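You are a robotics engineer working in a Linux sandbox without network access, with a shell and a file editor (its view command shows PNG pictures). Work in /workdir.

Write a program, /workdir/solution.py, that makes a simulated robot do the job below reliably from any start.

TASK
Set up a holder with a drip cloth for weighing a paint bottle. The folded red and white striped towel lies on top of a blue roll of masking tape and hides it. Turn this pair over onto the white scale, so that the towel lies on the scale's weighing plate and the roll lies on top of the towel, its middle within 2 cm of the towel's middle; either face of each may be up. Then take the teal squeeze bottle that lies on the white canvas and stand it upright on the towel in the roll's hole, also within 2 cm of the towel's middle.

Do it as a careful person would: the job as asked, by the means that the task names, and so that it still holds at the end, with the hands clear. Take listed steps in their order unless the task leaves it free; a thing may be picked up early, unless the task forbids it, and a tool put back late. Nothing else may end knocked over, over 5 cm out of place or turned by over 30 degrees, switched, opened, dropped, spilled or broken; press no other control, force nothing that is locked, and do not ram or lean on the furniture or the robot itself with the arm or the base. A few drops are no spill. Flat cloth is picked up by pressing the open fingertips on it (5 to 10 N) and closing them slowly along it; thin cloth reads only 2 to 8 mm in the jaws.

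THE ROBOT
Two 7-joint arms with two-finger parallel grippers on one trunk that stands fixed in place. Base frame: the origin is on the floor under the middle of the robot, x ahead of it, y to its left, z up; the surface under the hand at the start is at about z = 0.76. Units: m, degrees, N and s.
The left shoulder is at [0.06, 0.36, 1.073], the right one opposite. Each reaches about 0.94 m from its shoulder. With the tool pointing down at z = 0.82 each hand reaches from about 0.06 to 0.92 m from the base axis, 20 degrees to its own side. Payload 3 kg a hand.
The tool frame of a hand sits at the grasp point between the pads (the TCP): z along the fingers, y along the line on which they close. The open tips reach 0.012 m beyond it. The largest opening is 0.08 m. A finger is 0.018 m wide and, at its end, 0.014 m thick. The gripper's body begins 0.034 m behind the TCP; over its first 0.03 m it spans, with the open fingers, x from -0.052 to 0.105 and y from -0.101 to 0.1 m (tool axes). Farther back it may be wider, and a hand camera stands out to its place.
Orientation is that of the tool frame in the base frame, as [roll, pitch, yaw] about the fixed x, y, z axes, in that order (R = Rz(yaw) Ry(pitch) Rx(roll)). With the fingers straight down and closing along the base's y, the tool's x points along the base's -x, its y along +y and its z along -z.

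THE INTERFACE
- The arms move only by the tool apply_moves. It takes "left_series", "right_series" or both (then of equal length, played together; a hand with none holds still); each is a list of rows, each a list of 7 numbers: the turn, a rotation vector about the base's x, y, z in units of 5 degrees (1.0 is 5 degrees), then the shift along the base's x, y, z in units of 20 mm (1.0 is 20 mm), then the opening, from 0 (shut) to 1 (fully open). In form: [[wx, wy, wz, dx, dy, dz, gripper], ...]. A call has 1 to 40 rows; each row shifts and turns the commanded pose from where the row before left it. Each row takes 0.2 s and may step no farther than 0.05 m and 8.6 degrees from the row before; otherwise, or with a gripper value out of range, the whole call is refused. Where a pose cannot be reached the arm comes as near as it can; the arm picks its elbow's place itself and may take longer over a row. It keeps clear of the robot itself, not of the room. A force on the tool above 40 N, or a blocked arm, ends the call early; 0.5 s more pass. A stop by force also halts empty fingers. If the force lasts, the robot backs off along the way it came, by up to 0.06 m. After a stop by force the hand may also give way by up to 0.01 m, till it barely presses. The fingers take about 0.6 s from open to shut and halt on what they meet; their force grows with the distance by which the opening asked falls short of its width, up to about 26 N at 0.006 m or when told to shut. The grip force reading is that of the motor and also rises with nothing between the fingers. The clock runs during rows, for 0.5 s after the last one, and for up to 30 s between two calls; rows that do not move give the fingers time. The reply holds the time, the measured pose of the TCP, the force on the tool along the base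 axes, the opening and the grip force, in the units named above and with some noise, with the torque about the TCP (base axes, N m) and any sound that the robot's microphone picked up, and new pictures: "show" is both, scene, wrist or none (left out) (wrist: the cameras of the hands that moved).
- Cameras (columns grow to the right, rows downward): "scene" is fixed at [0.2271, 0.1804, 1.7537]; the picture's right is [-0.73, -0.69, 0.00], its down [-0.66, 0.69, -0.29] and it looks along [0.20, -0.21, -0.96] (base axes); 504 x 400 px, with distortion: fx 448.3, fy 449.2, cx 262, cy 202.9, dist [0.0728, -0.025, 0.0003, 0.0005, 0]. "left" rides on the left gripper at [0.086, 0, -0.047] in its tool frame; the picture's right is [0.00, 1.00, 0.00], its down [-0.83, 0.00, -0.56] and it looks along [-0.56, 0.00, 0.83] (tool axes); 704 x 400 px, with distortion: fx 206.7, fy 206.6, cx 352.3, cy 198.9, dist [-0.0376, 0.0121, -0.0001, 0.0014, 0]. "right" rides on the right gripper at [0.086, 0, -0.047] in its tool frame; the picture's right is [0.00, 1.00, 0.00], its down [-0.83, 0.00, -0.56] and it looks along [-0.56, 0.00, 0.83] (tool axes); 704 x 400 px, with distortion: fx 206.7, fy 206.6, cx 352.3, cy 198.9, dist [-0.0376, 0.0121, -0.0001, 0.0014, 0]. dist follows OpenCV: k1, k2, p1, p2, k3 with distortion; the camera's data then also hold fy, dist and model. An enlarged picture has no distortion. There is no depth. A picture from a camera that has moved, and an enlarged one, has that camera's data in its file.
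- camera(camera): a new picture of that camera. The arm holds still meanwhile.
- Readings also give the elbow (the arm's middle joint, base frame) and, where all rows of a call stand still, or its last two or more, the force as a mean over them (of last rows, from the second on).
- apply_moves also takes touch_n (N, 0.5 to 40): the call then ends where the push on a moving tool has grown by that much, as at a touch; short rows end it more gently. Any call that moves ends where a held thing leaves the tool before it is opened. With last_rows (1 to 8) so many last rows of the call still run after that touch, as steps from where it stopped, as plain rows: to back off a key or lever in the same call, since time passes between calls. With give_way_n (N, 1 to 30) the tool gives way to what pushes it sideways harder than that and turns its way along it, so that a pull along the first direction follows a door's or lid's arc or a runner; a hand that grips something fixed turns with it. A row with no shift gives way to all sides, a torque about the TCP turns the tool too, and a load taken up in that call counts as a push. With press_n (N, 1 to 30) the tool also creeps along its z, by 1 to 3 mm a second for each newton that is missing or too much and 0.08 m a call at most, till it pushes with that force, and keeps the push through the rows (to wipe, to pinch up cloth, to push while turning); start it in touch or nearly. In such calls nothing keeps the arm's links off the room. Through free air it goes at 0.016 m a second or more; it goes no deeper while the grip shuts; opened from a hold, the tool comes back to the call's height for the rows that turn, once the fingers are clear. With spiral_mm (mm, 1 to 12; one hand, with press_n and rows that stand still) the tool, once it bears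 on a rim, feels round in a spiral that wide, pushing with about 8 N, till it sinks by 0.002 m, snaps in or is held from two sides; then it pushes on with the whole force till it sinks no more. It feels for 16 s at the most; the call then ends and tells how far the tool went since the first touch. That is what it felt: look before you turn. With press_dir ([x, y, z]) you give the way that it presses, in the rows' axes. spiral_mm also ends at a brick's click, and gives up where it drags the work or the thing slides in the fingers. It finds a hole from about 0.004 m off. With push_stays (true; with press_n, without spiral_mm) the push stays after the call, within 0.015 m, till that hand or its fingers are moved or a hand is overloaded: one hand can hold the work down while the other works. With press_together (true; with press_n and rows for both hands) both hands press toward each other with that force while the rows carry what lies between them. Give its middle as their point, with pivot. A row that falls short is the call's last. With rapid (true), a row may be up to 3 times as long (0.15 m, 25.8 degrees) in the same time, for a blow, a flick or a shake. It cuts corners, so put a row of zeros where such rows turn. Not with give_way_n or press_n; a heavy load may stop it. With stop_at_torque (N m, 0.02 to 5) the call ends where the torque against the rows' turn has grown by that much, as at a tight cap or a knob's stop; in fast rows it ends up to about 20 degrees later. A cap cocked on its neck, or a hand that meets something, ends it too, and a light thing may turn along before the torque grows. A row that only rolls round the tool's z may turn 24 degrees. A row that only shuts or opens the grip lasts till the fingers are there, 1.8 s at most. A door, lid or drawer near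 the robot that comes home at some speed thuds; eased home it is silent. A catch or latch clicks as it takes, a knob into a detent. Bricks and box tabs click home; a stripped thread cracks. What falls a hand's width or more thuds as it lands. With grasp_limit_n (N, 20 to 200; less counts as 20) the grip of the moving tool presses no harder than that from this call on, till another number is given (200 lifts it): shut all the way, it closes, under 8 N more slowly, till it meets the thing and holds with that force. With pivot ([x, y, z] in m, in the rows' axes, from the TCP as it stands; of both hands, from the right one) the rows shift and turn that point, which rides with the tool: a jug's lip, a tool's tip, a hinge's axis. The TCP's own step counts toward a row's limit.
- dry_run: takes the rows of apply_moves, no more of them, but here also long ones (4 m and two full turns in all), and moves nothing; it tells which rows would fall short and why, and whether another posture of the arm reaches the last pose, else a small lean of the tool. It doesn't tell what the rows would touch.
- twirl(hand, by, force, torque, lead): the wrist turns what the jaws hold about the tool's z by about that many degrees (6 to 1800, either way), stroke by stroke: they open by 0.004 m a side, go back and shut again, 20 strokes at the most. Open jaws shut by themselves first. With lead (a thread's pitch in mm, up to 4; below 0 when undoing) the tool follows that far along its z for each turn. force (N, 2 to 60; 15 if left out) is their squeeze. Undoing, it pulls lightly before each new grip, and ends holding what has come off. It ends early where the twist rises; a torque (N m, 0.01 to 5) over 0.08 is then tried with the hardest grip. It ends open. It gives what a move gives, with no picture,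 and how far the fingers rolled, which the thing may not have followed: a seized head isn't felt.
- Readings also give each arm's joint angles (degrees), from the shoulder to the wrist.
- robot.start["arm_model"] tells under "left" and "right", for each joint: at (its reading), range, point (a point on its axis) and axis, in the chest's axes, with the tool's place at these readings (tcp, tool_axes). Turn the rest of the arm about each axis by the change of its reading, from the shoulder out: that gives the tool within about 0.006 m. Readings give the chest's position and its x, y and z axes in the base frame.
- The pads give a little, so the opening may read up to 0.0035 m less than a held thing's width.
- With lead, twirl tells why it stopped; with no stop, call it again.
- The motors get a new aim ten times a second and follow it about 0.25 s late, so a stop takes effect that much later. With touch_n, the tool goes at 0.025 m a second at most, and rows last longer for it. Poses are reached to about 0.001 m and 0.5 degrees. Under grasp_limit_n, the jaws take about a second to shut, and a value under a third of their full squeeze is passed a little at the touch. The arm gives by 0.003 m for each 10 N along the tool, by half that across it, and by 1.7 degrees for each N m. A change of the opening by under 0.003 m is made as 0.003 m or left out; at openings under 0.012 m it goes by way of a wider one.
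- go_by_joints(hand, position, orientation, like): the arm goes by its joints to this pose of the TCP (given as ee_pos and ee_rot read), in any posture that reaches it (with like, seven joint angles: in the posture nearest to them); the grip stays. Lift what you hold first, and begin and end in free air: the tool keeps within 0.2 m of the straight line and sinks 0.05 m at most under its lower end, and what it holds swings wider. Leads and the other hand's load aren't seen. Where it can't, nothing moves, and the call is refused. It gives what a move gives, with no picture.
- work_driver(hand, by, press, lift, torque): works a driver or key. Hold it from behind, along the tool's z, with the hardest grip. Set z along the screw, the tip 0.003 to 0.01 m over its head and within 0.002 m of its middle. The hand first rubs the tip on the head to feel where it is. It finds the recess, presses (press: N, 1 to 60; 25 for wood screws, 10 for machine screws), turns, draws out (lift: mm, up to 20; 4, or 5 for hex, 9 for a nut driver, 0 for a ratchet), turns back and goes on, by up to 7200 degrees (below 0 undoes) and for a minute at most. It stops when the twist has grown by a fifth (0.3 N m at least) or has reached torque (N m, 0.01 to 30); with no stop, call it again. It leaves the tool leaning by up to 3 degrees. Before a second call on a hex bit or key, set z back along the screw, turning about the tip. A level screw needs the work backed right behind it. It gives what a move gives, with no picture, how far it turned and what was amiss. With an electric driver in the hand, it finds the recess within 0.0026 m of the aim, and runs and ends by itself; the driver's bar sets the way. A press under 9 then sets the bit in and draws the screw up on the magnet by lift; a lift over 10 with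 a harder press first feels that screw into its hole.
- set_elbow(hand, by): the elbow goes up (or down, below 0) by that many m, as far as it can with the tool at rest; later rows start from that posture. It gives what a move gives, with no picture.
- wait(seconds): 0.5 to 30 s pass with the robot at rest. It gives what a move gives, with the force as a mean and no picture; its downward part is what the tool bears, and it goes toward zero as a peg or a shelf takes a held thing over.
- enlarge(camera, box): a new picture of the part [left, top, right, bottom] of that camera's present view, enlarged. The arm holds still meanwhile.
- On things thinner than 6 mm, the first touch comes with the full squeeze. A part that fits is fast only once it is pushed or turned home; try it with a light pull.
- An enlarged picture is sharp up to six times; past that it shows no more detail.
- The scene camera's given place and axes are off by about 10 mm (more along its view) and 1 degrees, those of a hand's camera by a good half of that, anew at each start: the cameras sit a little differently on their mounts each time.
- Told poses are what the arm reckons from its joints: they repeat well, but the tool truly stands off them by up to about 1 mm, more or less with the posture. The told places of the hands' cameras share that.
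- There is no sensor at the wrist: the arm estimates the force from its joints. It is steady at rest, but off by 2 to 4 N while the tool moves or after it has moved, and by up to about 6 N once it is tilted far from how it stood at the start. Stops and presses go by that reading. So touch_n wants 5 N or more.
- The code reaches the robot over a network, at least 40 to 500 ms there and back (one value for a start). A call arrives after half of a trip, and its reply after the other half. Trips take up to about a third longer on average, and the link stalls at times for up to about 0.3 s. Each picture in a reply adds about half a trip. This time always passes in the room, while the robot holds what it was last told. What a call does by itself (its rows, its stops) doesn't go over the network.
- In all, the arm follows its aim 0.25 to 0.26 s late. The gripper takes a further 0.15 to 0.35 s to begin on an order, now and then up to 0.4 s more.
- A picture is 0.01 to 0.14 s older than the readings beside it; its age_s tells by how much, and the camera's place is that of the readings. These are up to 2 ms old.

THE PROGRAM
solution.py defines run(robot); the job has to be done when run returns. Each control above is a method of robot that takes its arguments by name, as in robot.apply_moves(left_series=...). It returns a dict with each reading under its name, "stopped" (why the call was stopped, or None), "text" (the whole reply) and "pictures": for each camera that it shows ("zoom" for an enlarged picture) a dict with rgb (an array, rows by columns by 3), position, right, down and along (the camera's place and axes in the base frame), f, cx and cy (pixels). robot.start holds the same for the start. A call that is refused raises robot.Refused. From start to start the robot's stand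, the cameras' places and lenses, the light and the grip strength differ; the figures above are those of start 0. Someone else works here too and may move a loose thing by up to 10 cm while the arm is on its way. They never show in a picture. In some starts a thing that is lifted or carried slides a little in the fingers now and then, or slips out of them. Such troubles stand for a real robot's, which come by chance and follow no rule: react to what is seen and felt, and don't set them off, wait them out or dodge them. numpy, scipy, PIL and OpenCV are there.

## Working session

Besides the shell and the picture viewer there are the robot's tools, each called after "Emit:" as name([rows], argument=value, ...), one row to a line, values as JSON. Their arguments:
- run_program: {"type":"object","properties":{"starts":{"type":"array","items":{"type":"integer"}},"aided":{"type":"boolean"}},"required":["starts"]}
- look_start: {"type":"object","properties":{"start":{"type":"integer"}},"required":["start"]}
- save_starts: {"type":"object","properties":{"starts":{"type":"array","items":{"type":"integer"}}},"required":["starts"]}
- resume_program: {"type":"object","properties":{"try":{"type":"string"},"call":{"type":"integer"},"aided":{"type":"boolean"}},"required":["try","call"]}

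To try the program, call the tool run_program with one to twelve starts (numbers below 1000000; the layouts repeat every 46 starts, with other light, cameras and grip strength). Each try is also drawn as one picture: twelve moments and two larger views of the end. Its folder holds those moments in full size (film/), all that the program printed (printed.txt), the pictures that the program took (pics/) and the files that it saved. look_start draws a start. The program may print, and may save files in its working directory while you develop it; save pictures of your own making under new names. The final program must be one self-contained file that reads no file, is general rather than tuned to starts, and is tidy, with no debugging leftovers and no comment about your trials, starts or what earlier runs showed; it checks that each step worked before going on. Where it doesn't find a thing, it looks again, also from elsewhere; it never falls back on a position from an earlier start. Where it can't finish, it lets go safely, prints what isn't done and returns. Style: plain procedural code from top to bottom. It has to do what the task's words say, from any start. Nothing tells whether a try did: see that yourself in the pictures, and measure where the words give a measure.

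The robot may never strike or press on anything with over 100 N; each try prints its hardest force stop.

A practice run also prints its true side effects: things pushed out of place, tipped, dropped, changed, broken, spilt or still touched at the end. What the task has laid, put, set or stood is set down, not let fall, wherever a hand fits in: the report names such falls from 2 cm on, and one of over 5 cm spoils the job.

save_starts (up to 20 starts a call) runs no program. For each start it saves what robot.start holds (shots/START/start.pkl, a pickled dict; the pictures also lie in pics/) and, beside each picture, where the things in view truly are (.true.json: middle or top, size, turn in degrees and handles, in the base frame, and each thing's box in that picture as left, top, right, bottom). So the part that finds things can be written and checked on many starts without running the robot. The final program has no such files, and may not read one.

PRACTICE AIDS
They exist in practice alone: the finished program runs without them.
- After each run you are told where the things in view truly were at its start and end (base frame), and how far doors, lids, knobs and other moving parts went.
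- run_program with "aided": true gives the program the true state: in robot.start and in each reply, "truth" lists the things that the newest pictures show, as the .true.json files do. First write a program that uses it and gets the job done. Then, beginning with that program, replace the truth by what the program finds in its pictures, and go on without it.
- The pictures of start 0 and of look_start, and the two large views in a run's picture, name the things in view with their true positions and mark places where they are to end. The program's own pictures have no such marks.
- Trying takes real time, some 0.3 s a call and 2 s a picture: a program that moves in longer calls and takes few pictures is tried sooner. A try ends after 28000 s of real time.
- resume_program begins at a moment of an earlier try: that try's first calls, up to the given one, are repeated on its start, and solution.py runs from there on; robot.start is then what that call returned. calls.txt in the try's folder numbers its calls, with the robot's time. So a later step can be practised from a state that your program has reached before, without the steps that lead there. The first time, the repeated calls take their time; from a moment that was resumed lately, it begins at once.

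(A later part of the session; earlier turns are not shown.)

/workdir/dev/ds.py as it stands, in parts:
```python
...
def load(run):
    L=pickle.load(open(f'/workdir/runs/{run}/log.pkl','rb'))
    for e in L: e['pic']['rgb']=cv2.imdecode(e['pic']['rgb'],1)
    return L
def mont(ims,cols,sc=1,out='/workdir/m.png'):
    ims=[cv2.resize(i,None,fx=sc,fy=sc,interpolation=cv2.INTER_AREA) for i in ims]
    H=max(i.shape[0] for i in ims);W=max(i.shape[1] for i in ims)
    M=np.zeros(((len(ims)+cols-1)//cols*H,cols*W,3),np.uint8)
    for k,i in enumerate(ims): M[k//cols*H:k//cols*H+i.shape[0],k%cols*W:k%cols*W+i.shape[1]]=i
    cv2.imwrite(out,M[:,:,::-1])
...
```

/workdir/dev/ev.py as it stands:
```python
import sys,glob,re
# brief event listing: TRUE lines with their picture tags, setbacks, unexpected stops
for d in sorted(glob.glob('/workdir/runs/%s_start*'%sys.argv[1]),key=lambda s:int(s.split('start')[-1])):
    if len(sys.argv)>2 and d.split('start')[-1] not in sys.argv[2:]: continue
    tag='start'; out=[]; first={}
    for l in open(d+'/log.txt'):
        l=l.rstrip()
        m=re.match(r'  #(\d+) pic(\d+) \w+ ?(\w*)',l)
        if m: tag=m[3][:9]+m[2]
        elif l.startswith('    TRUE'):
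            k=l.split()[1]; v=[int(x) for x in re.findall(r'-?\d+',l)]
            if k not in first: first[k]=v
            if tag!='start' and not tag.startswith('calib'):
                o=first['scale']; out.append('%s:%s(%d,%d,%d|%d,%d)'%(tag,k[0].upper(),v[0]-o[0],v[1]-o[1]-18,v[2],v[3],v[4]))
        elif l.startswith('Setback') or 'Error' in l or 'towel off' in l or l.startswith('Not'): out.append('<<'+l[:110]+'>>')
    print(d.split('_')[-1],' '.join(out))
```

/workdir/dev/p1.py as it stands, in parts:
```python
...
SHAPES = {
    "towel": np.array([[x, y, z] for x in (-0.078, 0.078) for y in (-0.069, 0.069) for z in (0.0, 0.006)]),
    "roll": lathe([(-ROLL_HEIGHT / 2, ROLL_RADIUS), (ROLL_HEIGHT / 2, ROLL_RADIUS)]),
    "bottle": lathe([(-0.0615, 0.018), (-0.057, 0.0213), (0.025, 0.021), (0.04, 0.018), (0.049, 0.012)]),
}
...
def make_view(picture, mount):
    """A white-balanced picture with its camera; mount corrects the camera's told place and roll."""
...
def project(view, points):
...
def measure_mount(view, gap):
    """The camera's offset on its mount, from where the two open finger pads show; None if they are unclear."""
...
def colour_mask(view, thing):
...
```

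Emit:
run_program(starts=[9,5,6,7,8,10], aided=true)

```text
start 9: the program ran to its end; ended at 169 s after 67 calls; force stops 0; side effects: tea towel was dropped, not set down; folded tea towel was let fall 10 cm into its place; picture: runs/039_start9/film.png
truly, at the start (base frame, m): folded tea towel middle [0.4, 0.15, 0.793], turned -90.0 degrees; white paint scale pan top [0.415, -0.102, 0.778], turned 0.0 degrees; teal paint bottle middle [0.824, 0.092, 0.87], turned -91.0 degrees; white paint scale tare button middle [0.464, -0.199, 0.779], slid to -0.0 (shut 0.0, open 0.002); white paint scale middle [0.415, -0.12, 0.769], turned 0.0 degrees; dark blue paint bottle middle [0.826, -0.09, 0.87], turned -92.0 degrees; green paint bottle middle [0.823, -0.041, 0.87], turned -91.0 degrees; cream paint bottle middle [0.824, 0.003, 0.87], turned -91.0 degrees; stand cup middle [0.787, 0.423, 0.786], turned -80.0 degrees; dark blue paint bottle cap middle [0.883, -0.092, 0.87], turned -92.0 degrees
truly, at the end (base frame, m): folded tea towel middle [0.395, -0.076, 0.773], turned -120.0 degrees; white paint scale pan top [0.442, -0.111, 0.778], turned -11.0 degrees; masking tape middle [0.4, 0.15, 0.772], turned -90.0 degrees; teal paint bottle middle [0.824, 0.092, 0.87], turned -91.0 degrees; white paint scale tare button middle [0.472, -0.215, 0.779], slid to -0.0 (shut 0.0, open 0.002); white paint scale middle [0.439, -0.129, 0.769], turned -11.0 degrees; dark blue paint bottle middle [0.826, -0.09, 0.87], turned -92.0 degrees; green paint bottle middle [0.823, -0.041, 0.87], turned -91.0 degrees; cream paint bottle middle [0.824, 0.003, 0.87], turned -91.0 degrees; paint cup middle [0.71, -0.575, 0.816], turned -70.0 degrees; stand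 cup middle [0.788, -0.425, 0.786], turned -10.0 degrees; dark blue paint bottle cap middle [0.883, -0.092, 0.87], turned -92.0 degrees; green paint bottle cap middle [0.88, -0.042, 0.87], turned -91.0 degrees; cream paint bottle cap middle [0.881, 0.002, 0.87], turned -91.0 degrees; dark blue paint bottle nozzle middle [0.901, -0.093, 0.87], turned to 0.0 degrees (shut 0.0, open 180.0); green paint bottle nozzle middle [0.898, -0.042, 0.87], turned to 0.0 degrees (shut 0.0, open 180.0)
truly, parts that move: white paint scale tare button slides from 0 (shut) to 2 (open) mm: -0 at the start, -0 to -0 on the way, -0 at the end; teal paint bottle nozzle turns from 0 (shut) to 180 (open) degrees: 0 at the start, 0 to 0 on the way, 0 at the end; green paint bottle nozzle turns from 0 (shut) to 180 (open) degrees: 0 at the start, 0 to 0 on the way, 0 at the end; dark blue paint bottle nozzle turns from 0 (shut) to 180 (open) degrees: 0 at the start, 0 to 0 on the way, 0 at the end; cream paint bottle nozzle turns from 0 (shut) to 180 (open) degrees: 0 at the start, 0 to 0 on the way, 0 at the end
INJ [['lay_towel/hover', 0, 0.85]]
Setback: INJECTED
Setback: stopped in row 25 (left hand): the force on the tool changed by as much as was asked; the commanded pose now lies on the 
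Setback: the towel is not in the fingers (gap 0 mm)
Setback: the towel is not in the fingers (gap 0 mm)
STOP scoops

start 5: the program ran to its end; ended at 595 s after 303 calls; force stops 0; side effects: none; picture: runs/039_start5/film.png
truly, at the start (base frame, m): folded tea towel middle [0.35, 0.15, 0.793], turned -90.0 degrees; white paint scale pan top [0.365, -0.102, 0.778], turned 0.0 degrees; teal paint bottle middle [0.774, 0.092, 0.87], turned -91.0 degrees; dark blue paint bottle middle [0.776, -0.09, 0.87], turned -92.0 degrees; green paint bottle middle [0.773, -0.041, 0.87], turned -91.0 degrees; cream paint bottle middle [0.774, 0.003, 0.87], turned -91.0 degrees; dark blue paint bottle cap middle [0.833, -0.092, 0.87], turned -92.0 degrees; green paint bottle cap middle [0.83, -0.042, 0.87], turned -91.0 degrees; dark blue paint bottle nozzle middle [0.851, -0.093, 0.87], turned to 0.0 degrees (shut 0.0, open 180.0); green paint bottle nozzle middle [0.848, -0.042, 0.87], turned to 0.0 degrees (shut 0.0, open 180.0); cream paint bottle cap middle [0.831, 0.002, 0.87], turned -91.0 degrees; cream paint bottle nozzle middle [0.85, 0.002, 0.87], turned to 0.0 degrees (shut 0.0, open 180.0); canvas middle [0.85, 0.0, 0.83], turned -90.0 degrees; teal paint bottle cap middle [0.831, 0.091, 0.87], turned -91.0 degrees; teal paint bottle nozzle middle [0.849, 0.09, 0.87], turned to 0.0 degrees (shut 0.0, open 180.0); white paint scale tare button middle [0.414, -0.199, 0.779], slid to -0.0 (shut 0.0, open 0.002)
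truly, at the end (base frame, m): folded tea towel middle [0.363, -0.1, 0.786], turned -89.0 degrees; white paint scale pan top [0.365, -0.102, 0.778], turned 0.0 degrees; masking tape middle [0.359, -0.099, 0.807], turned -91.0 degrees; teal paint bottle middle [0.356, -0.099, 0.855], turned -56.0 degrees; teal paint bottle nozzle middle [0.356, -0.099, 0.931], turned to 0.0 degrees (shut 0.0, open 180.0); teal paint bottle cap middle [0.356, -0.099, 0.912], turned -56.0 degrees; white paint scale tare button middle [0.414, -0.199, 0.779], slid to -0.0 (shut 0.0, open 0.002); white paint scale middle [0.365, -0.12, 0.769], turned 0.0 degrees; paint cup middle [0.66, -0.575, 0.816], turned -70.0 degrees; cream paint bottle middle [0.774, 0.003, 0.87], turned -91.0 degrees; stand cup middle [0.738, -0.425, 0.786], turned -10.0 degrees; green paint bottle middle [0.773, -0.041, 0.87], turned -91.0 degrees
truly, parts that move: dark blue paint bottle nozzle turns from 0 (shut) to 180 (open) degrees: 0 at the start, 0 to 0 on the way, 0 at the end; green paint bottle nozzle turns from 0 (shut) to 180 (open) degrees: 0 at the start, 0 to 0 on the way, 0 at the end; cream paint bottle nozzle turns from 0 (shut) to 180 (open) degrees: 0 at the start, 0 to 0 on the way, 0 at the end; teal paint bottle nozzle turns from 0 (shut) to 180 (open) degrees: 0 at the start, 0 to 0 on the way, 0 at the end; white paint scale tare button slides from 0 (shut) to 2 (open) mm: -0 at the start, -0 to -0 on the way, -0 at the end
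INJ [['stand_bottle/hover', 0, 0.4]]
Setback: stopped in row 4 (left hand): the held thing left the tool
Setback: stopped in row 7 (left hand): the held thing left the tool
Setback: stopped in row 5 (left hand): the held thing left the tool
Setback: INJECTED
Setback: the bottle is no longer where it was
Setback: stopped in row 4 (left hand): the held thing left the tool
Setback: the bottle is no longer where it was
Setback: the bottle is no longer where it was
Setback: the bottle is no longer where it was
Not done: the bottle in the roll

start 6: the program ran to its end; ended at 269 s after 128 calls; force stops 0; side effects: none; picture: runs/039_start6/film.png
truly, at the start (base frame, m): folded tea towel middle [0.4, 0.2, 0.793], turned -90.0 degrees; white paint scale pan top [0.415, -0.052, 0.778], turned 0.0 degrees; teal paint bottle middle [0.824, 0.142, 0.87], turned -91.0 degrees; white paint scale tare button middle [0.463, -0.149, 0.779], slid to -0.0 (shut 0.0, open 0.002); white paint scale middle [0.415, -0.07, 0.769], turned 0.0 degrees; stand cup middle [0.788, 0.473, 0.786], turned -80.0 degrees; dark blue paint bottle middle [0.826, -0.041, 0.87], turned -92.0 degrees; green paint bottle middle [0.823, 0.009, 0.87], turned -91.0 degrees; cream paint bottle middle [0.824, 0.053, 0.87], turned -91.0 degrees; dark blue paint bottle cap middle [0.883, -0.042, 0.87], turned -92.0 degrees; green paint bottle cap middle [0.88, 0.008, 0.87], turned -91.0 degrees
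truly, at the end (base frame, m): folded tea towel middle [0.418, -0.052, 0.786], turned -89.0 degrees; masking tape middle [0.416, -0.054, 0.807], turned -94.0 degrees; teal paint bottle middle [0.413, -0.053, 0.855], turned -80.0 degrees; teal paint bottle nozzle middle [0.413, -0.053, 0.931], turned to 0.0 degrees (shut 0.0, open 180.0); teal paint bottle cap middle [0.413, -0.053, 0.912], turned -80.0 degrees; white paint scale tare button middle [0.464, -0.149, 0.779], slid to -0.0 (shut 0.0, open 0.002); white paint scale middle [0.415, -0.07, 0.769], turned 0.0 degrees; paint cup middle [0.71, -0.525, 0.816], turned -70.0 degrees; stand cup middle [0.787, -0.375, 0.786], turned -10.0 degrees; cream paint bottle middle [0.824, 0.053, 0.87], turned -91.0 degrees
truly, parts that move: white paint scale tare button slides from 0 (shut) to 2 (open) mm: -0 at the start, -0 to -0 on the way, -0 at the end; cream paint bottle nozzle turns from 0 (shut) to 180 (open) degrees: 0 at the start, 0 to 0 on the way, 0 at the end; green paint bottle nozzle turns from 0 (shut) to 180 (open) degrees: 0 at the start, 0 to 0 on the way, 0 at the end; dark blue paint bottle nozzle turns from 0 (shut) to 180 (open) degrees: 0 at the start, 0 to 0 on the way, 0 at the end; teal paint bottle nozzle turns from 0 (shut) to 180 (open) degrees: 0 at the start, 0 to 0 on the way, 0 at the end
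INJ [['stand_bottle/hover', 0, 0.7]]
Setback: the roll is not in the fingers (gap 0 mm)
Setback: INJECTED
Done.

start 7: the program ran to its end; ended at 425 s after 184 calls; force stops 0; side effects: none; picture: runs/039_start7/film.png
truly, at the start (base frame, m): folded tea towel middle [0.45, 0.15, 0.793], turned -90.0 degrees; white paint scale pan top [0.465, -0.102, 0.778], turned 0.0 degrees; teal paint bottle middle [0.874, 0.092, 0.87], turned -91.0 degrees; white paint scale middle [0.465, -0.12, 0.769], turned 0.0 degrees; white paint scale tare button middle [0.513, -0.199, 0.779], slid to -0.0 (shut 0.0, open 0.002); green paint bottle middle [0.873, -0.041, 0.87], turned -91.0 degrees; stand cup middle [0.838, 0.423, 0.786], turned -80.0 degrees; dark blue paint bottle middle [0.876, -0.091, 0.87], turned -92.0 degrees; cream paint bottle middle [0.874, 0.003, 0.87], turned -91.0 degrees
truly, at the end (base frame, m): folded tea towel middle [0.463, -0.105, 0.786], turned -91.0 degrees; white paint scale pan top [0.465, -0.102, 0.778], turned 0.0 degrees; masking tape middle [0.463, -0.107, 0.807], turned -49.0 degrees; teal paint bottle middle [0.462, -0.108, 0.855], turned 160.0 degrees; teal paint bottle nozzle middle [0.462, -0.108, 0.931], turned to 0.0 degrees (shut 0.0, open 180.0); teal paint bottle cap middle [0.462, -0.108, 0.912], turned 160.0 degrees; white paint scale tare button middle [0.513, -0.199, 0.779], slid to -0.0 (shut 0.0, open 0.002); white paint scale middle [0.465, -0.12, 0.769], turned 0.0 degrees; paint cup middle [0.76, -0.575, 0.816], turned -70.0 degrees; stand cup middle [0.837, -0.425, 0.786], turned -10.0 degrees
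truly, parts that move: white paint scale tare button slides from 0 (shut) to 2 (open) mm: -0 at the start, -0 to -0 on the way, -0 at the end; green paint bottle nozzle turns from 0 (shut) to 180 (open) degrees: 0 at the start, 0 to 0 on the way, 0 at the end; dark blue paint bottle nozzle turns from 0 (shut) to 180 (open) degrees: 0 at the start, 0 to 0 on the way, 0 at the end; teal paint bottle nozzle turns from 0 (shut) to 180 (open) degrees: 0 at the start, 0 to 0 on the way, 0 at the end; cream paint bottle nozzle turns from 0 (shut) to 180 (open) degrees: 0 at the start, 0 to 0 on the way, 0 at the end
INJ [['stand_bottle/hover', 0, 0.99]]
Setback: stopped in row 8 (left hand): the held thing left the tool
Setback: INJECTED
Done.

start 8: the program ran to its end; ended at 272 s after 113 calls; force stops 0; side effects: none; picture: runs/039_start8/film.png
truly, at the start (base frame, m): folded tea towel middle [0.4, 0.1, 0.793], turned -90.0 degrees; white paint scale pan top [0.415, -0.152, 0.778], turned 0.0 degrees; teal paint bottle middle [0.824, 0.042, 0.87], turned -91.0 degrees; white paint scale middle [0.415, -0.17, 0.769], turned 0.0 degrees; white paint scale tare button middle [0.463, -0.249, 0.779], slid to -0.0 (shut 0.0, open 0.002); green paint bottle middle [0.823, -0.091, 0.87], turned -91.0 degrees; dark blue paint bottle middle [0.826, -0.141, 0.87], turned -92.0 degrees; stand cup middle [0.788, 0.373, 0.786], turned -80.0 degrees; cream paint bottle middle [0.824, -0.047, 0.87], turned -91.0 degrees; green paint bottle cap middle [0.88, -0.092, 0.87], turned -91.0 degrees; dark blue paint bottle cap middle [0.883, -0.142, 0.87], turned -92.0 degrees; cream paint bottle cap middle [0.881, -0.048, 0.87], turned -91.0 degrees;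 teal paint bottle cap middle [0.881, 0.041, 0.87], turned -91.0 degrees; green paint bottle nozzle middle [0.898, -0.093, 0.87], turned to 0.0 degrees (shut 0.0, open 180.0); dark blue paint bottle nozzle middle [0.901, -0.143, 0.87], turned to 0.0 degrees (shut 0.0, open 180.0); cream paint bottle nozzle middle [0.899, -0.048, 0.87], turned to 0.0 degrees (shut 0.0, open 180.0)
truly, at the end (base frame, m): folded tea towel middle [0.411, -0.152, 0.786], turned -89.0 degrees; masking tape middle [0.413, -0.153, 0.807], turned -90.0 degrees; teal paint bottle middle [0.414, -0.152, 0.855], turned -133.0 degrees; teal paint bottle nozzle middle [0.414, -0.152, 0.931], turned to 0.0 degrees (shut 0.0, open 180.0); teal paint bottle cap middle [0.414, -0.152, 0.912], turned -133.0 degrees; white paint scale tare button middle [0.463, -0.249, 0.779], slid to -0.0 (shut 0.0, open 0.002); white paint scale middle [0.415, -0.17, 0.769], turned 0.0 degrees; paint cup middle [0.71, -0.625, 0.816], turned -70.0 degrees; stand cup middle [0.787, -0.475, 0.786], turned -10.0 degrees
truly, parts that move: white paint scale tare button slides from 0 (shut) to 2 (open) mm: -0 at the start, -0 to -0 on the way, -0 at the end; green paint bottle nozzle turns from 0 (shut) to 180 (open) degrees: 0 at the start, 0 to 0 on the way, 0 at the end; dark blue paint bottle nozzle turns from 0 (shut) to 180 (open) degrees: 0 at the start, 0 to 0 on the way, 0 at the end; cream paint bottle nozzle turns from 0 (shut) to 180 (open) degrees: 0 at the start, 0 to 0 on the way, 0 at the end; teal paint bottle nozzle turns from 0 (shut) to 180 (open) degrees: 0 at the start, 0 to 0 on the way, 0 at the end
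INJ [['stand_bottle/hover', 0, 0.85]]
Setback: INJECTED
Done.

start 10: the program ran to its end; ended at 224 s after 116 calls; force stops 0; side effects: none; picture: runs/039_start10/film.png
truly, at the start (base frame, m): folded tea towel middle [0.35, 0.15, 0.793], turned -90.0 degrees; white paint scale pan top [0.365, -0.102, 0.778], turned 0.0 degrees; teal paint bottle middle [0.774, 0.092, 0.87], turned -91.0 degrees; white paint scale tare button middle [0.413, -0.199, 0.779], slid to -0.0 (shut 0.0, open 0.002); white paint scale middle [0.365, -0.12, 0.769], turned 0.0 degrees; dark blue paint bottle middle [0.776, -0.091, 0.87], turned -92.0 degrees; green paint bottle middle [0.773, -0.041, 0.87], turned -91.0 degrees; cream paint bottle middle [0.774, 0.003, 0.87], turned -91.0 degrees; dark blue paint bottle cap middle [0.833, -0.092, 0.87], turned -92.0 degrees; green paint bottle cap middle [0.83, -0.042, 0.87], turned -91.0 degrees; dark blue paint bottle nozzle middle [0.851, -0.093, 0.87], turned to 0.0 degrees (shut 0.0, open 180.0); green paint bottle nozzle middle [0.848, -0.043, 0.87], turned to 0.0 degrees (shut 0.0, open 180.0); cream paint bottle cap middle [0.831, 0.002, 0.87], turned -91.0 degrees; cream paint bottle nozzle middle [0.85, 0.002, 0.87], turned to 0.0 degrees (shut 0.0, open 180.0); canvas middle [0.85, 0.0, 0.83], turned -90.0 degrees; teal paint bottle cap middle [0.831, 0.091, 0.87], turned -91.0 degrees
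truly, at the end (base frame, m): folded tea towel middle [0.36, -0.101, 0.786], turned -89.0 degrees; masking tape middle [0.359, -0.1, 0.807], turned -92.0 degrees; teal paint bottle middle [0.358, -0.1, 0.855], turned -100.0 degrees; teal paint bottle nozzle middle [0.358, -0.1, 0.931], turned to 0.0 degrees (shut 0.0, open 180.0); teal paint bottle cap middle [0.358, -0.1, 0.912], turned -100.0 degrees; white paint scale tare button middle [0.413, -0.199, 0.779], slid to -0.0 (shut 0.0, open 0.002); white paint scale middle [0.365, -0.12, 0.769], turned 0.0 degrees; paint cup middle [0.66, -0.575, 0.816], turned -70.0 degrees; cream paint bottle middle [0.774, 0.003, 0.87], turned -91.0 degrees; stand cup middle [0.737, -0.425, 0.786], turned -10.0 degrees; green paint bottle middle [0.773, -0.041, 0.87], turned -91.0 degrees
truly, parts that move: white paint scale tare button slides from 0 (shut) to 2 (open) mm: -0 at the start, -0 to -0 on the way, -0 at the end; dark blue paint bottle nozzle turns from 0 (shut) to 180 (open) degrees: 0 at the start, 0 to 0 on the way, 0 at the end; green paint bottle nozzle turns from 0 (shut) to 180 (open) degrees: 0 at the start, 0 to 0 on the way, 0 at the end; cream paint bottle nozzle turns from 0 (shut) to 180 (open) degrees: 0 at the start, 0 to 0 on the way, 0 at the end; teal paint bottle nozzle turns from 0 (shut) to 180 (open) degrees: 0 at the start, 0 to 0 on the way, 0 at the end
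INJ [['stand_bottle', 2, 0.5]]
Setback: INJECTED
Done.
```

```bash
cd /workdir; python3 dev/ev.py 039 5 9; echo; grep -v "^  #.*calib" runs/039_start5/log.txt | awk '/INJECTED/{f=1} f' | grep -v "let_go\|post_watcher" | cut -c1-170 | sed -n 1,75p
```

```text
start5 lay_towel6:T(-43,0,870|-89,64) inspect_s7:T(-2,2,786|-89,0) set_roll10:R(-6,2,843|-91,1) inspect_s11:R(-6,3,807|-91,0) stand_bot15:B(107,230,782|-90,90) <<Setback: stopped in row 4 (left hand): the held thing left the tool; the commanded pose is now the measured on>> <<Setback: stopped in row 7 (left hand): the held thing left the tool; the commanded pose is now the measured on>> inspect_s20:B(103,216,782|-88,90) <<Setback: stopped in row 5 (left hand): the held thing left the tool; the commanded pose is now the measured on>> inspect_s24:B(103,211,782|-87,90) stand_bot28:B(105,231,782|-90,90) <<Setback: INJECTED>> inspect_s29:B(74,144,821|-60,0) <<Setback: the bottle is no longer where it was>> <<Setback: stopped in row 4 (left hand): the held thing left the tool; the commanded pose is now the measured on>> <<Setback: the bottle is no longer where it was>> <<Setback: the bottle is no longer where it was>> <<Setback: the bottle is no longer where it was>> stand_bot77:B(-9,3,907|-57,3) <<Not done: the bottle in the roll>>
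start9 <<Setback: INJECTED>> inspect_s6:T(-38,43,772|-110,3) <<Setback: stopped in row 25 (left hand): the force on the tool changed by as much as was asked; the commanded p>> inspect_s8:T(-9,55,778|-96,3) inspect_s8:S(18,-23,769|-8,0) scoop_tow10:T(8,57,777|-96,0) scoop_tow10:S(24,-25,769|-11,0) <<Setback: the towel is not in the fingers (gap 0 mm)>> inspect_s12:T(1,47,782|-105,2) <<Setback: the towel is not in the fingers (gap 0 mm)>> inspect_s16:T(-20,26,773|-120,2)

  #137 t294 l stand_bottle/hover [423  14 925] F [ 0 -1  2] g0.0 INJECTED q [59,5,-5,150,-125,53,-22]
Setback: INJECTED
  #142 t309 l inspect_scale/look_down [421 -80 999] F [ 0 -1  1] g79.7  q [32,18,14,104,14,76,41]
  #143 pic29 left inspect_scale/look_down
    TRUE bottle [439  42 821 -60   0]
DBG scale [ 0.3625 -0.1003  0.778 ] 1.5 towel [ 0.3604 -0.1004  0.7864] 0.0006002469364573824 roll (array([ 0.3583, -0.0989,  0.8076]), 0.00018922672640353955)
  #144 t312 l find_bottle/look_down [ 557  -20 1091] F [-1  0  1] g79.7  q [25,29,10,74,9,98,35]
  #145 pic30 left find_bottle/look_down
  #146 t314 l find_bottle/look_down [ 558  120 1092] F [ 0 -2  0] g79.7  q [17,15,6,93,8,95,22]
  #147 pic31 left find_bottle/look_down
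DBG found (array([0.4314, 0.0448, 0.8247]), array([ 0.2162, -0.0921,  0.972 ]), 0.003786039008928394)
  #148 t316 l find_bottle/look_down [ 490  -26 1091] F [-2 -2  1] g79.7  q [26,18,13,91,11,92,37]
  #149 pic32 left find_bottle/look_down
  #150 t319 l find_bottle/look_down [ 489  116 1091] F [-1 -1  1] g79.7  q [18,4,8,108,10,90,24]
  #151 pic33 left find_bottle/look_down
DBG found (array([0.437 , 0.0462, 0.8247]), array([ 0.0015, -0.1321,  0.9912]), 0.0037358956146470814)
  #152 t321 l find_bottle/look_down [ 495  -24 1091] F [-1 -1 -1] g79.7  q [25,18,13,90,11,92,37]
  #153 pic34 left find_bottle/look_down
  #154 t324 l find_bottle/look_down [ 494  116 1092] F [ 0 -2 -2] g79.7  q [17,5,8,108,10,91,24]
  #155 pic35 left find_bottle/look_down
DBG found (array([0.4366, 0.0463, 0.8229]), array([ 0.0165, -0.1305,  0.9913]), 0.0036717680126636195)
  #156 t325 l find_bottle/face [ 494  116 1091] F [ 0 -2 -1] g79.7  q [17,5,8,108,10,90,24]
  #157 t329 l find_bottle/face/by_joints [ 700  100 1080] F [-3 -1  2] g79.7  q [39,12,-18,115,-34,19,-128]
  #159 t334 l stand_bottle/grip_bottle [362  58 905] F [-1 -1  1] g67.8  q [56,0,4,161,-123,58,-17]
  #160 t336 l stand_bottle/grip_bottle [362  58 866] F [-2 -1  1] g67.8  q [56,8,4,159,-125,63,-12]
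  #161 pic36 left stand_bottle/grip_bottle
DBG close (array([0.4418, 0.044 , 0.8232]), array([-0.0844, -0.1009,  0.9913]), 0.004137610477261167)
Setback: the bottle is no longer where it was
  #166 t351 l inspect_scale/look_down [420 -80 999] F [ 0 -1  1] g79.7  q [33,18,14,104,14,76,41]
  #167 pic37 left inspect_scale/look_down
DBG scale [ 0.3625 -0.1003  0.778 ] 1.5 towel [ 0.3597 -0.0997  0.7873] 0.0006713603334294196 roll (array([ 0.358 , -0.0988,  0.8075]), 0.00021574952422367358)
  #168 t354 l find_bottle/look_down [ 558  -19 1091] F [-1  0  0] g79.7  q [26,28,10,75,10,98,35]
  #169 pic38 left find_bottle/look_down
  #170 t356 l find_bottle/look_down [ 558  119 1092] F [ 0 -2  0] g79.7  q [17,15,6,93,8,95,22]
  #171 pic39 left find_bottle/look_down
DBG found (array([0.4315, 0.0451, 0.8242]), array([ 0.2117, -0.1092,  0.9712]), 0.0037557424689500874)
  #172 t358 l find_bottle/look_down [ 490  -25 1090] F [-1 -1  0] g79.7  q [26,18,12,91,11,92,37]
  #173 pic40 left find_bottle/look_down
  #174 t361 l find_bottle/look_down [ 489  116 1091] F [ 0 -1  1] g79.7  q [18,4,7,109,10,90,24]
  #175 pic41 left find_bottle/look_down
DBG found (array([0.4371, 0.0466, 0.8237]), array([-0.0021, -0.133 ,  0.9911]), 0.0036914537164801807)
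  #176 t363 l find_bottle/look_down [ 495  -24 1091] F [-1  0  0] g79.7  q [26,18,12,90,11,92,37]
  #177 pic42 left find_bottle/look_down
  #178 t366 l find_bottle/look_down [ 495  117 1091] F [ 0 -1  0] g79.7  q [18,5,8,107,10,91,23]
  #179 pic43 left find_bottle/look_down
DBG found (array([0.4367, 0.0464, 0.8237]), array([ 0.0161, -0.1288,  0.9915]), 0.003742108501974921)
  #180 t367 l find_bottle/face [ 495  116 1091] F [ 0 -2  0] g79.7  q [18,5,8,107,10,91,23]
  #181 t371 l find_bottle/face/by_joints [ 700  100 1080] F [-2  0  0] g79.7  q [38,12,-17,115,-34,19,-128]
  #183 t376 l stand_bottle/grip_bottle [363  57 906] F [-1 -2  0] g67.8  q [56,-1,3,161,-122,58,-18]
  #184 t378 l stand_bottle/grip_bottle [363  58 866] F [-2 -1  1] g67.8  q [57,8,4,159,-125,63,-11]
  #185 pic44 left stand_bottle/grip_bottle
DBG close (array([0.4419, 0.0439, 0.8232]), array([-0.0825, -0.1003,  0.9915]), 0.003527281202427683)
  #186 t382 l stand_bottle/grip_bottle [440  43 838] F [-2 -1  2] g67.8  q [55,19,-4,147,-134,59,-10]
  #187 t384 l stand_bottle/grip_bottle/set_fingers [441  43 839] F [-2 -1  2] g43.5  q [55,19,-4,147,-134,59,-10]
  #188 t387 l stand_bottle [442  42 878] F [-1  0  6] g23.0 row 4  held thing left the tool; the commanded pos q [54,12,-4,149,-133,56,-14]
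Setback: stopped in row 4 (left hand): the held thing left the tool; the commanded pose is now the measured one
  #195 t404 l inspect_scale/look_down [421 -80 998] F [ 0 -1  0] g80.0  q [32,18,14,104,14,76,41]
  #196 pic45 left inspect_scale/look_down
DBG scale [ 0.3625 -0.1003  0.778 ] 1.5 towel [ 0.3593 -0.1002  0.787 ] 0.0006297829644596043 roll (array([ 0.3581, -0.0988,  0.8073]), 0.00019711677924510678)
  #197 t407 l find_bottle/look_down [ 558  -19 1092] F [0 0 0] g80.0  q [26,29,10,74,9,98,35]
  #198 pic46 left find_bottle/look_down
  #199 t409 l find_bottle/look_down [ 558  120 1091] F [0 0 0] g80.0  q [17,15,6,94,8,95,22]
  #200 pic47 left find_bottle/look_down
DBG found (array([0.4295, 0.0445, 0.8248]), array([ 0.2305, -0.0242,  0.9728]), 0.003524769924694512)
  #201 t412 l find_bottle/look_down [ 488  -26 1091] F [0 0 0] g80.0  q [26,17,12,91,12,92,37]
  #202 pic48 left find_bottle/look_down
  #203 t414 l find_bottle/look_down [ 487  115 1090] F [0 0 0] g80.0  q [18,4,7,109,10,90,24]
  #204 pic49 left find_bottle/look_down
DBG found (array([0.4355, 0.0481, 0.8244]), array([-0.0032, -0.1401,  0.9901]), 0.0037954680936327714)
  #205 t416 l find_bottle/look_down [ 493  -22 1092] F [-2  0  0] g80.0  q [25,18,13,91,11,92,36]
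  #206 pic50 left find_bottle/look_down
  #207 t418 l find_bottle/look_down [ 494  118 1091] F [ 0 -3  1] g80.0  q [17,4,8,108,10,90,23]
  #208 pic51 left find_bottle/look_down
DBG found (array([0.4348, 0.0483, 0.8236]), array([ 0.0157, -0.1294,  0.9915]), 0.0036901178238261975)
  #209 t420 l find_bottle/face [ 494  118 1091] F [ 0 -3  1] g80.0  q [17,4,8,108,10,90,23]
```

```bash
cd /workdir; grep -v "^  #.*calib" runs/039_start9/log.txt | awk '/INJECTED/{f=1} f' | grep -v "let_go\|post_watcher" | cut -c1-170 | sed -n 1,75p
```

```text
  #19 t42 l lay_towel/hover [ 401 -101  945] F [0 3 2] g0.0 INJECTED q [18,39,31,90,16,91,-46]
Setback: INJECTED
  #24 t58 l inspect_scale/look_down [475 -80 999] F [ 2  2 -1] g80.0  q [30,25,13,94,12,80,40]
  #25 pic6 left inspect_scale/look_down
    TRUE towel [ 377  -59  772 -110    3]
DBG scale [ 0.4166 -0.1018  0.778 ] -1.5 towel [ 0.3759 -0.0602  0.7841] 0.006282068952241344 roll (array([0.4032, 0.1492, 0.7712]), 0.00029651924948925025)
  #26 t61 l scoop_towel/look_closely/look_down [434 -62 916] F [1 3 0] g80.0  q [31,24,14,108,12,67,37]
  #27 pic7 left scoop_towel/look_closely/look_down
DBG edge -18.026912629928603 0.05 False [ 0.4492 -0.0054  0.7908] [ 0.3782 -0.062   0.7908] 0.009611122613446845
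  #28 t67 l scoop_towel/nudge_towel [269 -58 842] F [ 1 -1  1] g0.0  q [37,13,25,143,-12,25,-19]
  #29 t72 l scoop_towel/nudge_towel [333 -61 792] F [1 0 0] g0.0 row 25  force on the tool changed by as much as wa q [38,25,16,135,-19,22,-21]
Setback: stopped in row 25 (left hand): the force on the tool changed by as much as was asked; the commanded pose now lies on the row's line, as far along as the tool got
  #34 t88 l inspect_scale/look_down [474 -82 999] F [0 1 1] g79.7  q [30,26,14,94,12,80,40]
  #35 pic8 left inspect_scale/look_down
    TRUE towel [406 -47 778 -96   3]
    TRUE scale [ 433 -125  769   -8    0]
DBG scale [ 0.4166 -0.1018  0.778 ] -1.5 towel [ 0.408  -0.0469  0.7834] 0.00484564314461235 roll (array([0.4032, 0.149 , 0.7713]), 0.00021506045964138178)
  #36 t91 l scoop_towel/look_closely/look_down [466 -46 915] F [0 0 0] g79.7  q [29,26,13,105,11,69,35]
  #37 pic9 left scoop_towel/look_closely/look_down
DBG edge -4.0784215445106895 0.06 False [0.4794 0.0158 0.7913] [ 0.4148 -0.0477  0.7913] 0.00883990679815036
  #38 t97 l scoop_towel/nudge_towel [301 -45 843] F [1 1 0] g0.0  q [33,14,24,143,-13,26,-23]
  #39 t102 l scoop_towel/nudge_towel [344 -46 792] F [-2  1  3] g0.0  q [36,24,16,137,-18,21,-23]
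  #40 t104 l scoop_towel/nudge_towel [344 -46 872] F [ 1  0 -1] g0.0  q [31,12,24,138,-9,31,-30]
  #41 t108 l scoop_towel/look_closely/look_down [474 -48 923] F [0 2 0] g79.8  q [28,27,13,103,11,71,35]
  #42 pic10 left scoop_towel/look_closely/look_down
    TRUE towel [423 -45 777 -96   0]
    TRUE scale [ 439 -127  769  -11    0]
DBG edge -6.652326450892218 0.06 True [0.4946 0.0174 0.7913] [ 0.4268 -0.0458  0.7913] 0.007380654033464846
  #43 t112 l scoop_towel [495  22 890] F [ 0 -3  2] g79.8  q [6,17,24,132,74,37,-42]
  #44 pic11 left scoop_towel
DBG via (array([ 0.0174, -0.0089,  0.002 ]), 0.009509332005551808)
  #45 t118 l scoop_towel [491 -13 810] F [-1  1  1] g79.8  q [10,32,26,125,81,30,-51]
  #46 t121 l scoop_towel/set_fingers [491 -13 811] F [-1  0  1] g0.0  q [10,32,26,125,81,30,-51]
Setback: the towel is not in the fingers (gap 0 mm)
  #51 t135 l inspect_scale/look_down [475 -82 998] F [-1  1  1] g80.0  q [31,26,13,93,12,81,40]
  #52 pic12 left inspect_scale/look_down
    TRUE towel [ 416  -55  782 -105    2]
  #53 t137 l inspect_scale/look_down [502 -92 999] F [0 2 1] g80.0  q [31,30,13,86,10,83,40]
  #54 pic13 left inspect_scale/look_down
DBG scale [ 0.4435 -0.1119  0.778 ] -10.5 towel [ 0.42   -0.0554  0.7831] 0.005452444911798524 roll (array([0.4034, 0.1495, 0.7711]), 0.00023351872854455647)
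  #56 t142 l scoop_towel/look_closely/look_down [478 -56 914] F [2 0 0] g80.0  q [30,29,12,101,11,70,36]
  #57 pic14 left scoop_towel/look_closely/look_down
DBG edge -13.244767379757434 0.03 True [0.4715 0.0036 0.7914] [ 0.4265 -0.0564  0.7914] 0.009208472040144642
  #58 t145 l scoop_towel [472   8 890] F [-2 -2  2] g80.0  q [6,17,26,132,70,40,-42]
  #59 pic15 left scoop_towel
DBG via (array([-0.0087, -0.0044,  0.0011]), 0.006981525690424006)
  #60 t151 l scoop_towel [464 -26 810] F [-1  0  2] g80.0  q [12,31,25,126,77,32,-51]
  #61 t154 l scoop_towel/set_fingers [465 -26 810] F [-2 -2  1] g0.0  q [12,31,25,126,77,32,-51]
Setback: the towel is not in the fingers (gap 0 mm)
  #66 t168 l inspect_scale/look_down [501 -92 999] F [2 1 1] g80.0  q [31,31,13,85,10,84,40]
  #67 pic16 left inspect_scale/look_down
    TRUE towel [ 395  -76  773 -120    2]
DBG scale [ 0.4435 -0.1119  0.778 ] -10.5 towel [ 0.4025 -0.0811  0.7838] 0.0055979232227605594 roll (array([0.403 , 0.1494, 0.7708]), 0.00026673501132195714)
STOP scoops
```

```bash
cd /workdir; grep -v "^  #.*calib" runs/039_start5/log.txt | awk '/find_bottle/{f=1} /INJECTED/{if(f) exit} f' | grep -v "let_go\|post_watcher\|look_down" | cut -c1-170; cat dev/pv.py
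```

```text
  #41 t87 l find_bottle/face [ 421  -80 1080] F [0 0 0] g79.7  q [35,14,10,97,15,87,42]
  #42 t92 l find_bottle/face/by_joints [ 700  100 1080] F [-1 -1  2] g79.7  q [38,12,-17,115,-34,19,-128]
DBG found (array([0.7771, 0.0898, 0.869 ]), array([ 0.9998, -0.017 , -0.0054]), 0.0006521327398787054)
  #48 t99 l fetch_bottle/grip_bottle [725  91 980] F [-1  0  2] g67.5  q [30,25,-9,108,-20,20,-140]
  #49 t102 l fetch_bottle/grip_bottle [725  90 940] F [ 0 -1  0] g67.5  q [31,29,-10,108,-22,16,-138]
  #50 pic14 left fetch_bottle/grip_bottle
DBG close (array([0.7748, 0.0916, 0.87  ]), array([ 0.9998, -0.0192, -0.0054]), 0.00047516573050829843)
  #51 t106 l fetch_bottle/grip_bottle [763  92 871] F [ 0 -2  1] g67.5  q [30,42,-10,98,-20,13,-139]
  #52 t108 l fetch_bottle/grip_bottle/set_fingers [763  92 871] F [ 0 -2  1] g43.8  q [30,42,-10,98,-20,13,-139]
  #53 t109 l fetch_bottle [763  92 891] F [ 0 -3 -3] g43.8  q [29,39,-10,99,-20,15,-140]
  #54 t112 l fetch_bottle [490 130 892] F [-2 -1 -1] g43.5  q [97,19,-73,150,-50,-5,-100]
  #55 t114 l fetch_bottle [461 130 809] F [0 0 0] g43.5  q [92,40,-62,152,-40,-22,-95]
  #56 t120 l fetch_bottle/feel_down [461 129 786] F [0 0 0] g43.5 row 25  force on the tool changed by as much as wa q [90,45,-59,150,-38,-26,-94]
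  #57 t122 l fetch_bottle/set_fingers [461 130 786] F [-1  0  2] g67.5  q [91,46,-59,151,-37,-26,-94]
  #58 t123 l fetch_bottle [461 130 866] F [ 0 -2  1] g67.5  q [102,26,-74,155,-45,-12,-99]
  #60 t126 l stand_bottle/grip_bottle [514 130 900] F [-1 -2  1] g67.5  q [38,17,-14,121,14,62,-165]
  #61 t129 l stand_bottle/grip_bottle [514 129 858] F [ 0 -1  1] g67.5  q [39,22,-14,121,16,58,-167]
  #62 pic15 left stand_bottle/grip_bottle
    TRUE bottle [472 128 782 -90  90]
DBG close (array([0.4729, 0.1273, 0.7813]), array([1.    , 0.0038, 0.    ]), 0.0017213596247192058)
  #63 t133 l stand_bottle/grip_bottle [488 128 782] F [-1  0  1] g67.5  q [39,29,-12,124,21,47,-169]
  #64 t135 l stand_bottle/grip_bottle/set_fingers [488 127 782] F [-1  0  2] g43.8  q [39,29,-12,124,21,47,-169]
  #65 t136 l stand_bottle [487 128 818] F [-2  0  1] g32.6 row 4  held thing left the tool; the commanded pos q [39,24,-13,126,18,50,-167]
Setback: stopped in row 4 (left hand): the held thing left the tool; the commanded pose is now the measured one
DBG scale [ 0.3625 -0.1003  0.778 ] 1.5 towel [ 0.3592 -0.0999  0.788 ] 0.0008156616157710871 roll (array([ 0.3582, -0.099 ,  0.8076]), 0.000194928635227146)
DBG found (array([0.4722, 0.1264, 0.7843]), array([ 1.    ,  0.0028, -0.0093]), 0.0008081702096324304)
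  #76 t158 l find_bottle/face [ 558  120 1092] F [ 0 -2  1] g79.7  q [17,15,6,93,8,95,22]
  #77 t162 l find_bottle/face/by_joints [ 700  100 1080] F [-1 -1  2] g79.7  q [38,12,-17,115,-35,19,-128]
  #79 t167 l fetch_bottle/grip_bottle [421 126 896] F [-1 -2  3] g67.8  q [31,-2,-3,154,-86,14,-69]
  #80 t169 l fetch_bottle/grip_bottle [420 126 855] F [0 1 2] g67.8  q [31,6,-2,150,-101,14,-53]
  #81 pic19 left fetch_bottle/grip_bottle
DBG close (array([0.4746, 0.1252, 0.7829]), array([ 0.9999,  0.0054, -0.0093]), 0.00041450762809415166)
  #82 t174 l fetch_bottle/grip_bottle [463 125 784] F [-1 -2  3] g67.8  q [30,23,-3,138,-119,14,-35]
  #83 t176 l fetch_bottle/grip_bottle/set_fingers [463 125 784] F [-1 -2  3] g43.8  q [30,23,-3,138,-119,14,-35]
  #84 t178 l fetch_bottle [462 125 850] F [-2  0  1] g21.8 row 7  held thing left the tool; the commanded pos q [32,11,-6,144,-101,12,-56]
Setback: stopped in row 7 (left hand): the held thing left the tool; the commanded pose is now the measured one
    TRUE bottle [468 114 782 -88  90]
DBG scale [ 0.3625 -0.1003  0.778 ] 1.5 towel [ 0.36   -0.1     0.7874] 0.0006058856467039954 roll (array([ 0.3582, -0.0989,  0.8076]), 0.00020117549980504454)
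DBG found (array([0.4669, 0.1146, 0.784 ]), array([ 0.9985,  0.0552, -0.0044]), 0.0005648869485208704)
  #95 t199 l find_bottle/face [ 558  119 1091] F [0 1 0] g79.7  q [16,15,7,94,8,95,22]
  #96 t204 l find_bottle/face/by_joints [ 700  100 1080] F [ 0 -1  2] g79.7  q [38,12,-17,115,-34,19,-128]
  #98 t208 l fetch_bottle/grip_bottle [414 112 895] F [-1 -2  2] g67.8  q [35,-2,-3,154,-83,17,-66]
  #99 t210 l fetch_bottle/grip_bottle [416 112 855] F [-1 -2  2] g67.8  q [34,6,-3,150,-94,16,-54]
  #100 pic23 left fetch_bottle/grip_bottle
DBG close (array([0.4692, 0.1134, 0.783 ]), array([ 0.9988,  0.0478, -0.0044]), 0.0003819670899061382)
  #101 t215 l fetch_bottle/grip_bottle [457 112 784] F [ 1 -1  2] g67.8  q [32,23,-2,138,-113,16,-37]
  #102 t217 l fetch_bottle/grip_bottle/set_fingers [457 112 784] F [ 1 -2  2] g43.8  q [32,23,-2,138,-113,16,-37]
  #103 t218 l fetch_bottle [457 112 824] F [-2  0  2] g33.6 row 5  held thing left the tool; the commanded pos q [32,16,-4,142,-103,15,-48]
Setback: stopped in row 5 (left hand): the held thing left the tool; the commanded pose is now the measured one
    TRUE bottle [468 109 782 -87  90]
DBG scale [ 0.3625 -0.1003  0.778 ] 1.5 towel [ 0.3599 -0.1     0.7872] 0.0007930675738606587 roll (array([ 0.3584, -0.099 ,  0.8074]), 0.00019594756731974362)
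DBG found (array([0.4674, 0.1103, 0.784 ]), array([ 0.9973,  0.0644, -0.0349]), 0.0007385011605498379)
  #114 t239 l find_bottle/face [ 558  120 1092] F [-2  0  1] g79.7  q [17,15,6,94,8,94,22]
  #115 t244 l find_bottle/face/by_joints [ 700   99 1080] F [-1  0  1] g79.7  q [36,12,-15,115,-35,20,-128]
  #117 t248 l fetch_bottle/grip_bottle [415 107 895] F [-2 -2  3] g67.5  q [36,-2,-3,154,-80,18,-68]
  #118 t251 l fetch_bottle/grip_bottle [416 107 855] F [-1  0  2] g67.5  q [35,6,-3,150,-94,17,-54]
  #119 pic27 left fetch_bottle/grip_bottle
DBG close (array([0.4703, 0.1088, 0.7827]), array([ 0.998 ,  0.0527, -0.0349]), 0.00042932494520220174)
  #120 t255 l fetch_bottle/grip_bottle [459 108 784] F [-2  0  3] g67.5  q [35,23,-5,137,-111,15,-38]
  #121 t257 l fetch_bottle/grip_bottle/set_fingers [459 107 784] F [-2 -1  3] g43.8  q [35,23,-5,137,-111,15,-38]
  #122 t260 l fetch_bottle [459 108 890] F [-1 -2 -1] g43.8  q [35,4,-6,148,-81,15,-72]
  #123 t261 l fetch_bottle [490 130 890] F [-1 -3 -1] g43.8  q [31,7,-9,144,-84,10,-75]
  #124 t263 l fetch_bottle [460 129 808] F [0 0 0] g43.8  q [31,18,-5,140,-115,12,-40]
  #125 t269 l fetch_bottle/feel_down [461 129 785] F [ 1 -1  1] g43.8 row 26  force on the tool changed by as much as wa q [30,22,-3,138,-121,14,-34]
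  #126 t271 l fetch_bottle/set_fingers [461 129 785] F [ 2 -1  2] g67.8  q [30,22,-3,138,-121,14,-34]
  #127 t272 l fetch_bottle [460 129 865] F [-1 -2  1] g67.8  q [32,8,-8,146,-97,11,-60]
  #129 t275 l stand_bottle/grip_bottle [514 130 899] F [ 0 -2  2] g67.8  q [6,18,19,121,3,60,-157]
  #130 t278 l stand_bottle/grip_bottle [514 130 858] F [0 0 2] g67.8  q [6,23,19,121,2,55,-156]
  #131 pic28 left stand_bottle/grip_bottle
    TRUE bottle [470 129 782 -90  90]
DBG close (array([0.4712, 0.1279, 0.7812]), array([1.    , 0.0084, 0.    ]), 0.0015905333548808416)
  #132 t282 l stand_bottle/grip_bottle [486 128 783] F [-1 -1  1] g67.8  q [8,29,18,126,-1,44,-154]
  #133 t284 l stand_bottle/grip_bottle/set_fingers [486 128 783] F [-1 -1  0] g43.8  q [7,29,18,126,0,44,-155]
  #134 t285 l stand_bottle [486 128 818] F [-1  0 -1] g43.8  q [6,24,20,127,1,48,-155]
  #135 t290 l stand_bottle [485 128 924] F [1 0 0] g43.8  q [50,1,-16,154,-148,48,-14]
import sys; from ds import *
# pv.py run cols scale idx...
L=load(sys.argv[1]); mont([lab(L[int(i)]['pic']['rgb'],i+' '+L[int(i)]['tag'][-22:]) for i in sys.argv[4:]],int(sys.argv[2]),float(sys.argv[3]))
```

```bash
cd /workdir/dev; cat ds.py; python3 pv.py 039_start5 2 1.0 32 33 36 72; ls -la /workdir/m.png
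```

```text
import pickle,cv2,numpy as np,glob
def load(run):
    L=pickle.load(open(f'/workdir/runs/{run}/log.pkl','rb'))
    for e in L: e['pic']['rgb']=cv2.imdecode(e['pic']['rgb'],1)
    return L
def mont(ims,cols,sc=1,out='/workdir/m.png'):
    ims=[cv2.resize(i,None,fx=sc,fy=sc,interpolation=cv2.INTER_AREA) for i in ims]
    H=max(i.shape[0] for i in ims);W=max(i.shape[1] for i in ims)
    M=np.zeros(((len(ims)+cols-1)//cols*H,cols*W,3),np.uint8)
    for k,i in enumerate(ims): M[k//cols*H:k//cols*H+i.shape[0],k%cols*W:k%cols*W+i.shape[1]]=i
    cv2.imwrite(out,M[:,:,::-1])
def lab(im,t):
    im=im.copy(); cv2.putText(im,t,(5,22),0,0.7,(255,255,0),2); return im
-rw-r--r-- 1 agent agent 1536011 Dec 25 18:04 /workdir/m.png
```

View /workdir/m.png

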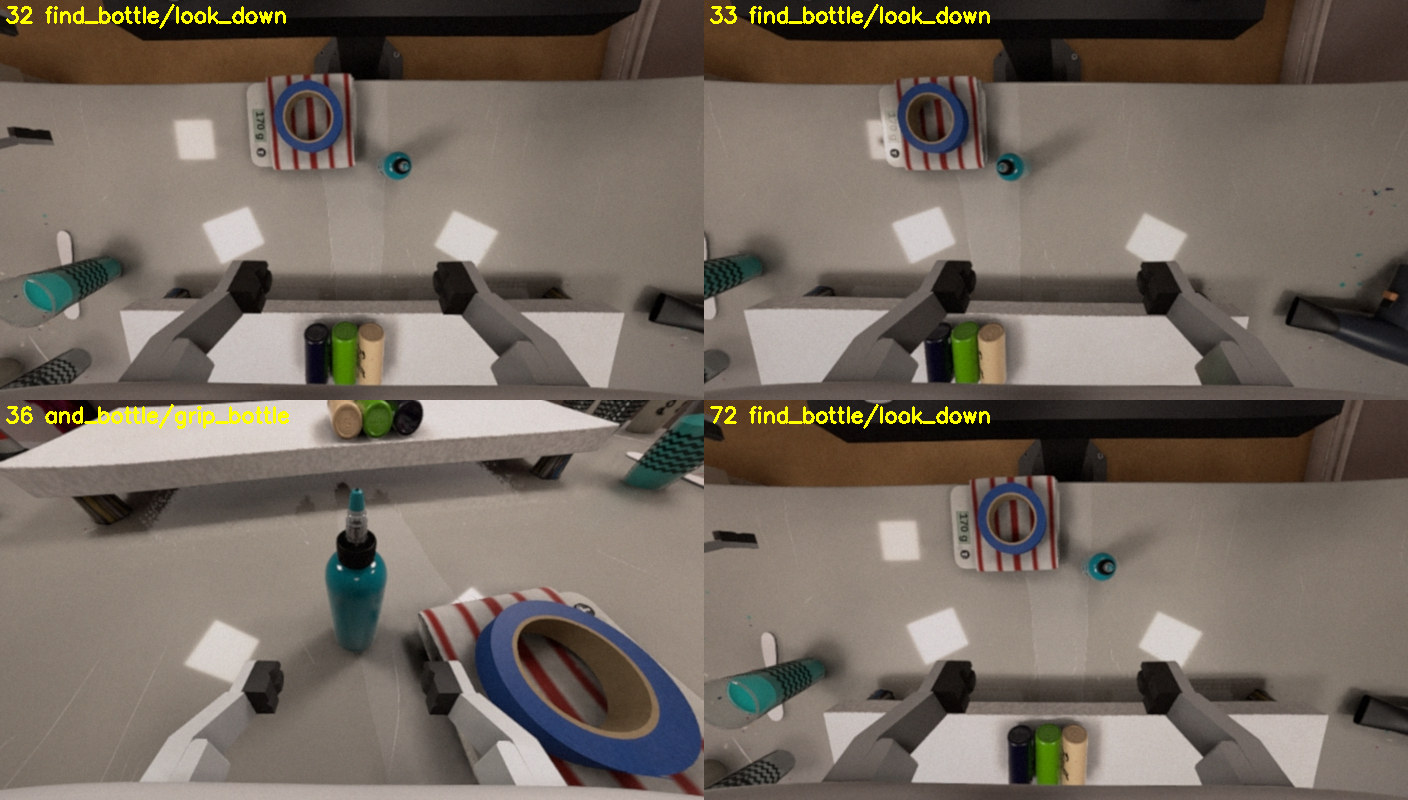

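```bash
cd /workdir/dev; cat > ov.py <<'E'
import sys; from ds import *; from p1 import *
L=load(sys.argv[1]); mount={}
for e in L:
    if e['tag'].startswith('calib'):
        m=measure_mount(make_view(e['pic'],np.zeros(4)),0.0799)
        if m is not None: mount[e['cam']]=m
ims=[]
for i in map(int,sys.argv[2:]):
    e=L[i]; v=make_view(e['pic'],mount[e['cam']]); T=None
    for k in range(i,-1,-1):
        if L[k]['truth'] and 'teal paint bottle' in L[k]['truth']: T=L[k]['truth']['teal paint bottle']; break
    c=np.array(T['centre']); P=project(v,c+SHAPES['bottle']); m=colour_mask(v,'bottle')
    u0,v0=project(v,c[None])[0].astype(int); r=int(np.ptp(P,axis=0).max()*0.8)+10
    im=cv2.copyMakeBorder(e['pic']['rgb'],200,200,200,200,0); mm=cv2.copyMakeBorder(m,200,200,200,200,0)
    s=400/(2*r); cr=lambda a: cv2.resize(a[v0+200-r:v0+200+r,u0+200-r:u0+200+r],(400,400),interpolation=cv2.INTER_NEAREST)
    a=cr(im).copy(); cs,_=cv2.findContours(cr(mm),cv2.RETR_LIST,cv2.CHAIN_APPROX_NONE); cv2.drawContours(a,cs,-1,(255,0,0),1)
    cv2.polylines(a,[cv2.convexHull(((P-[u0-r,v0-r]+0.5)*s).astype(np.int32))],True,(255,255,0),1); ims.append(a)
mont(ims,4)
E
python3 ov.py 039_start5 32 33 36 44
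```

```text
(no output)
```

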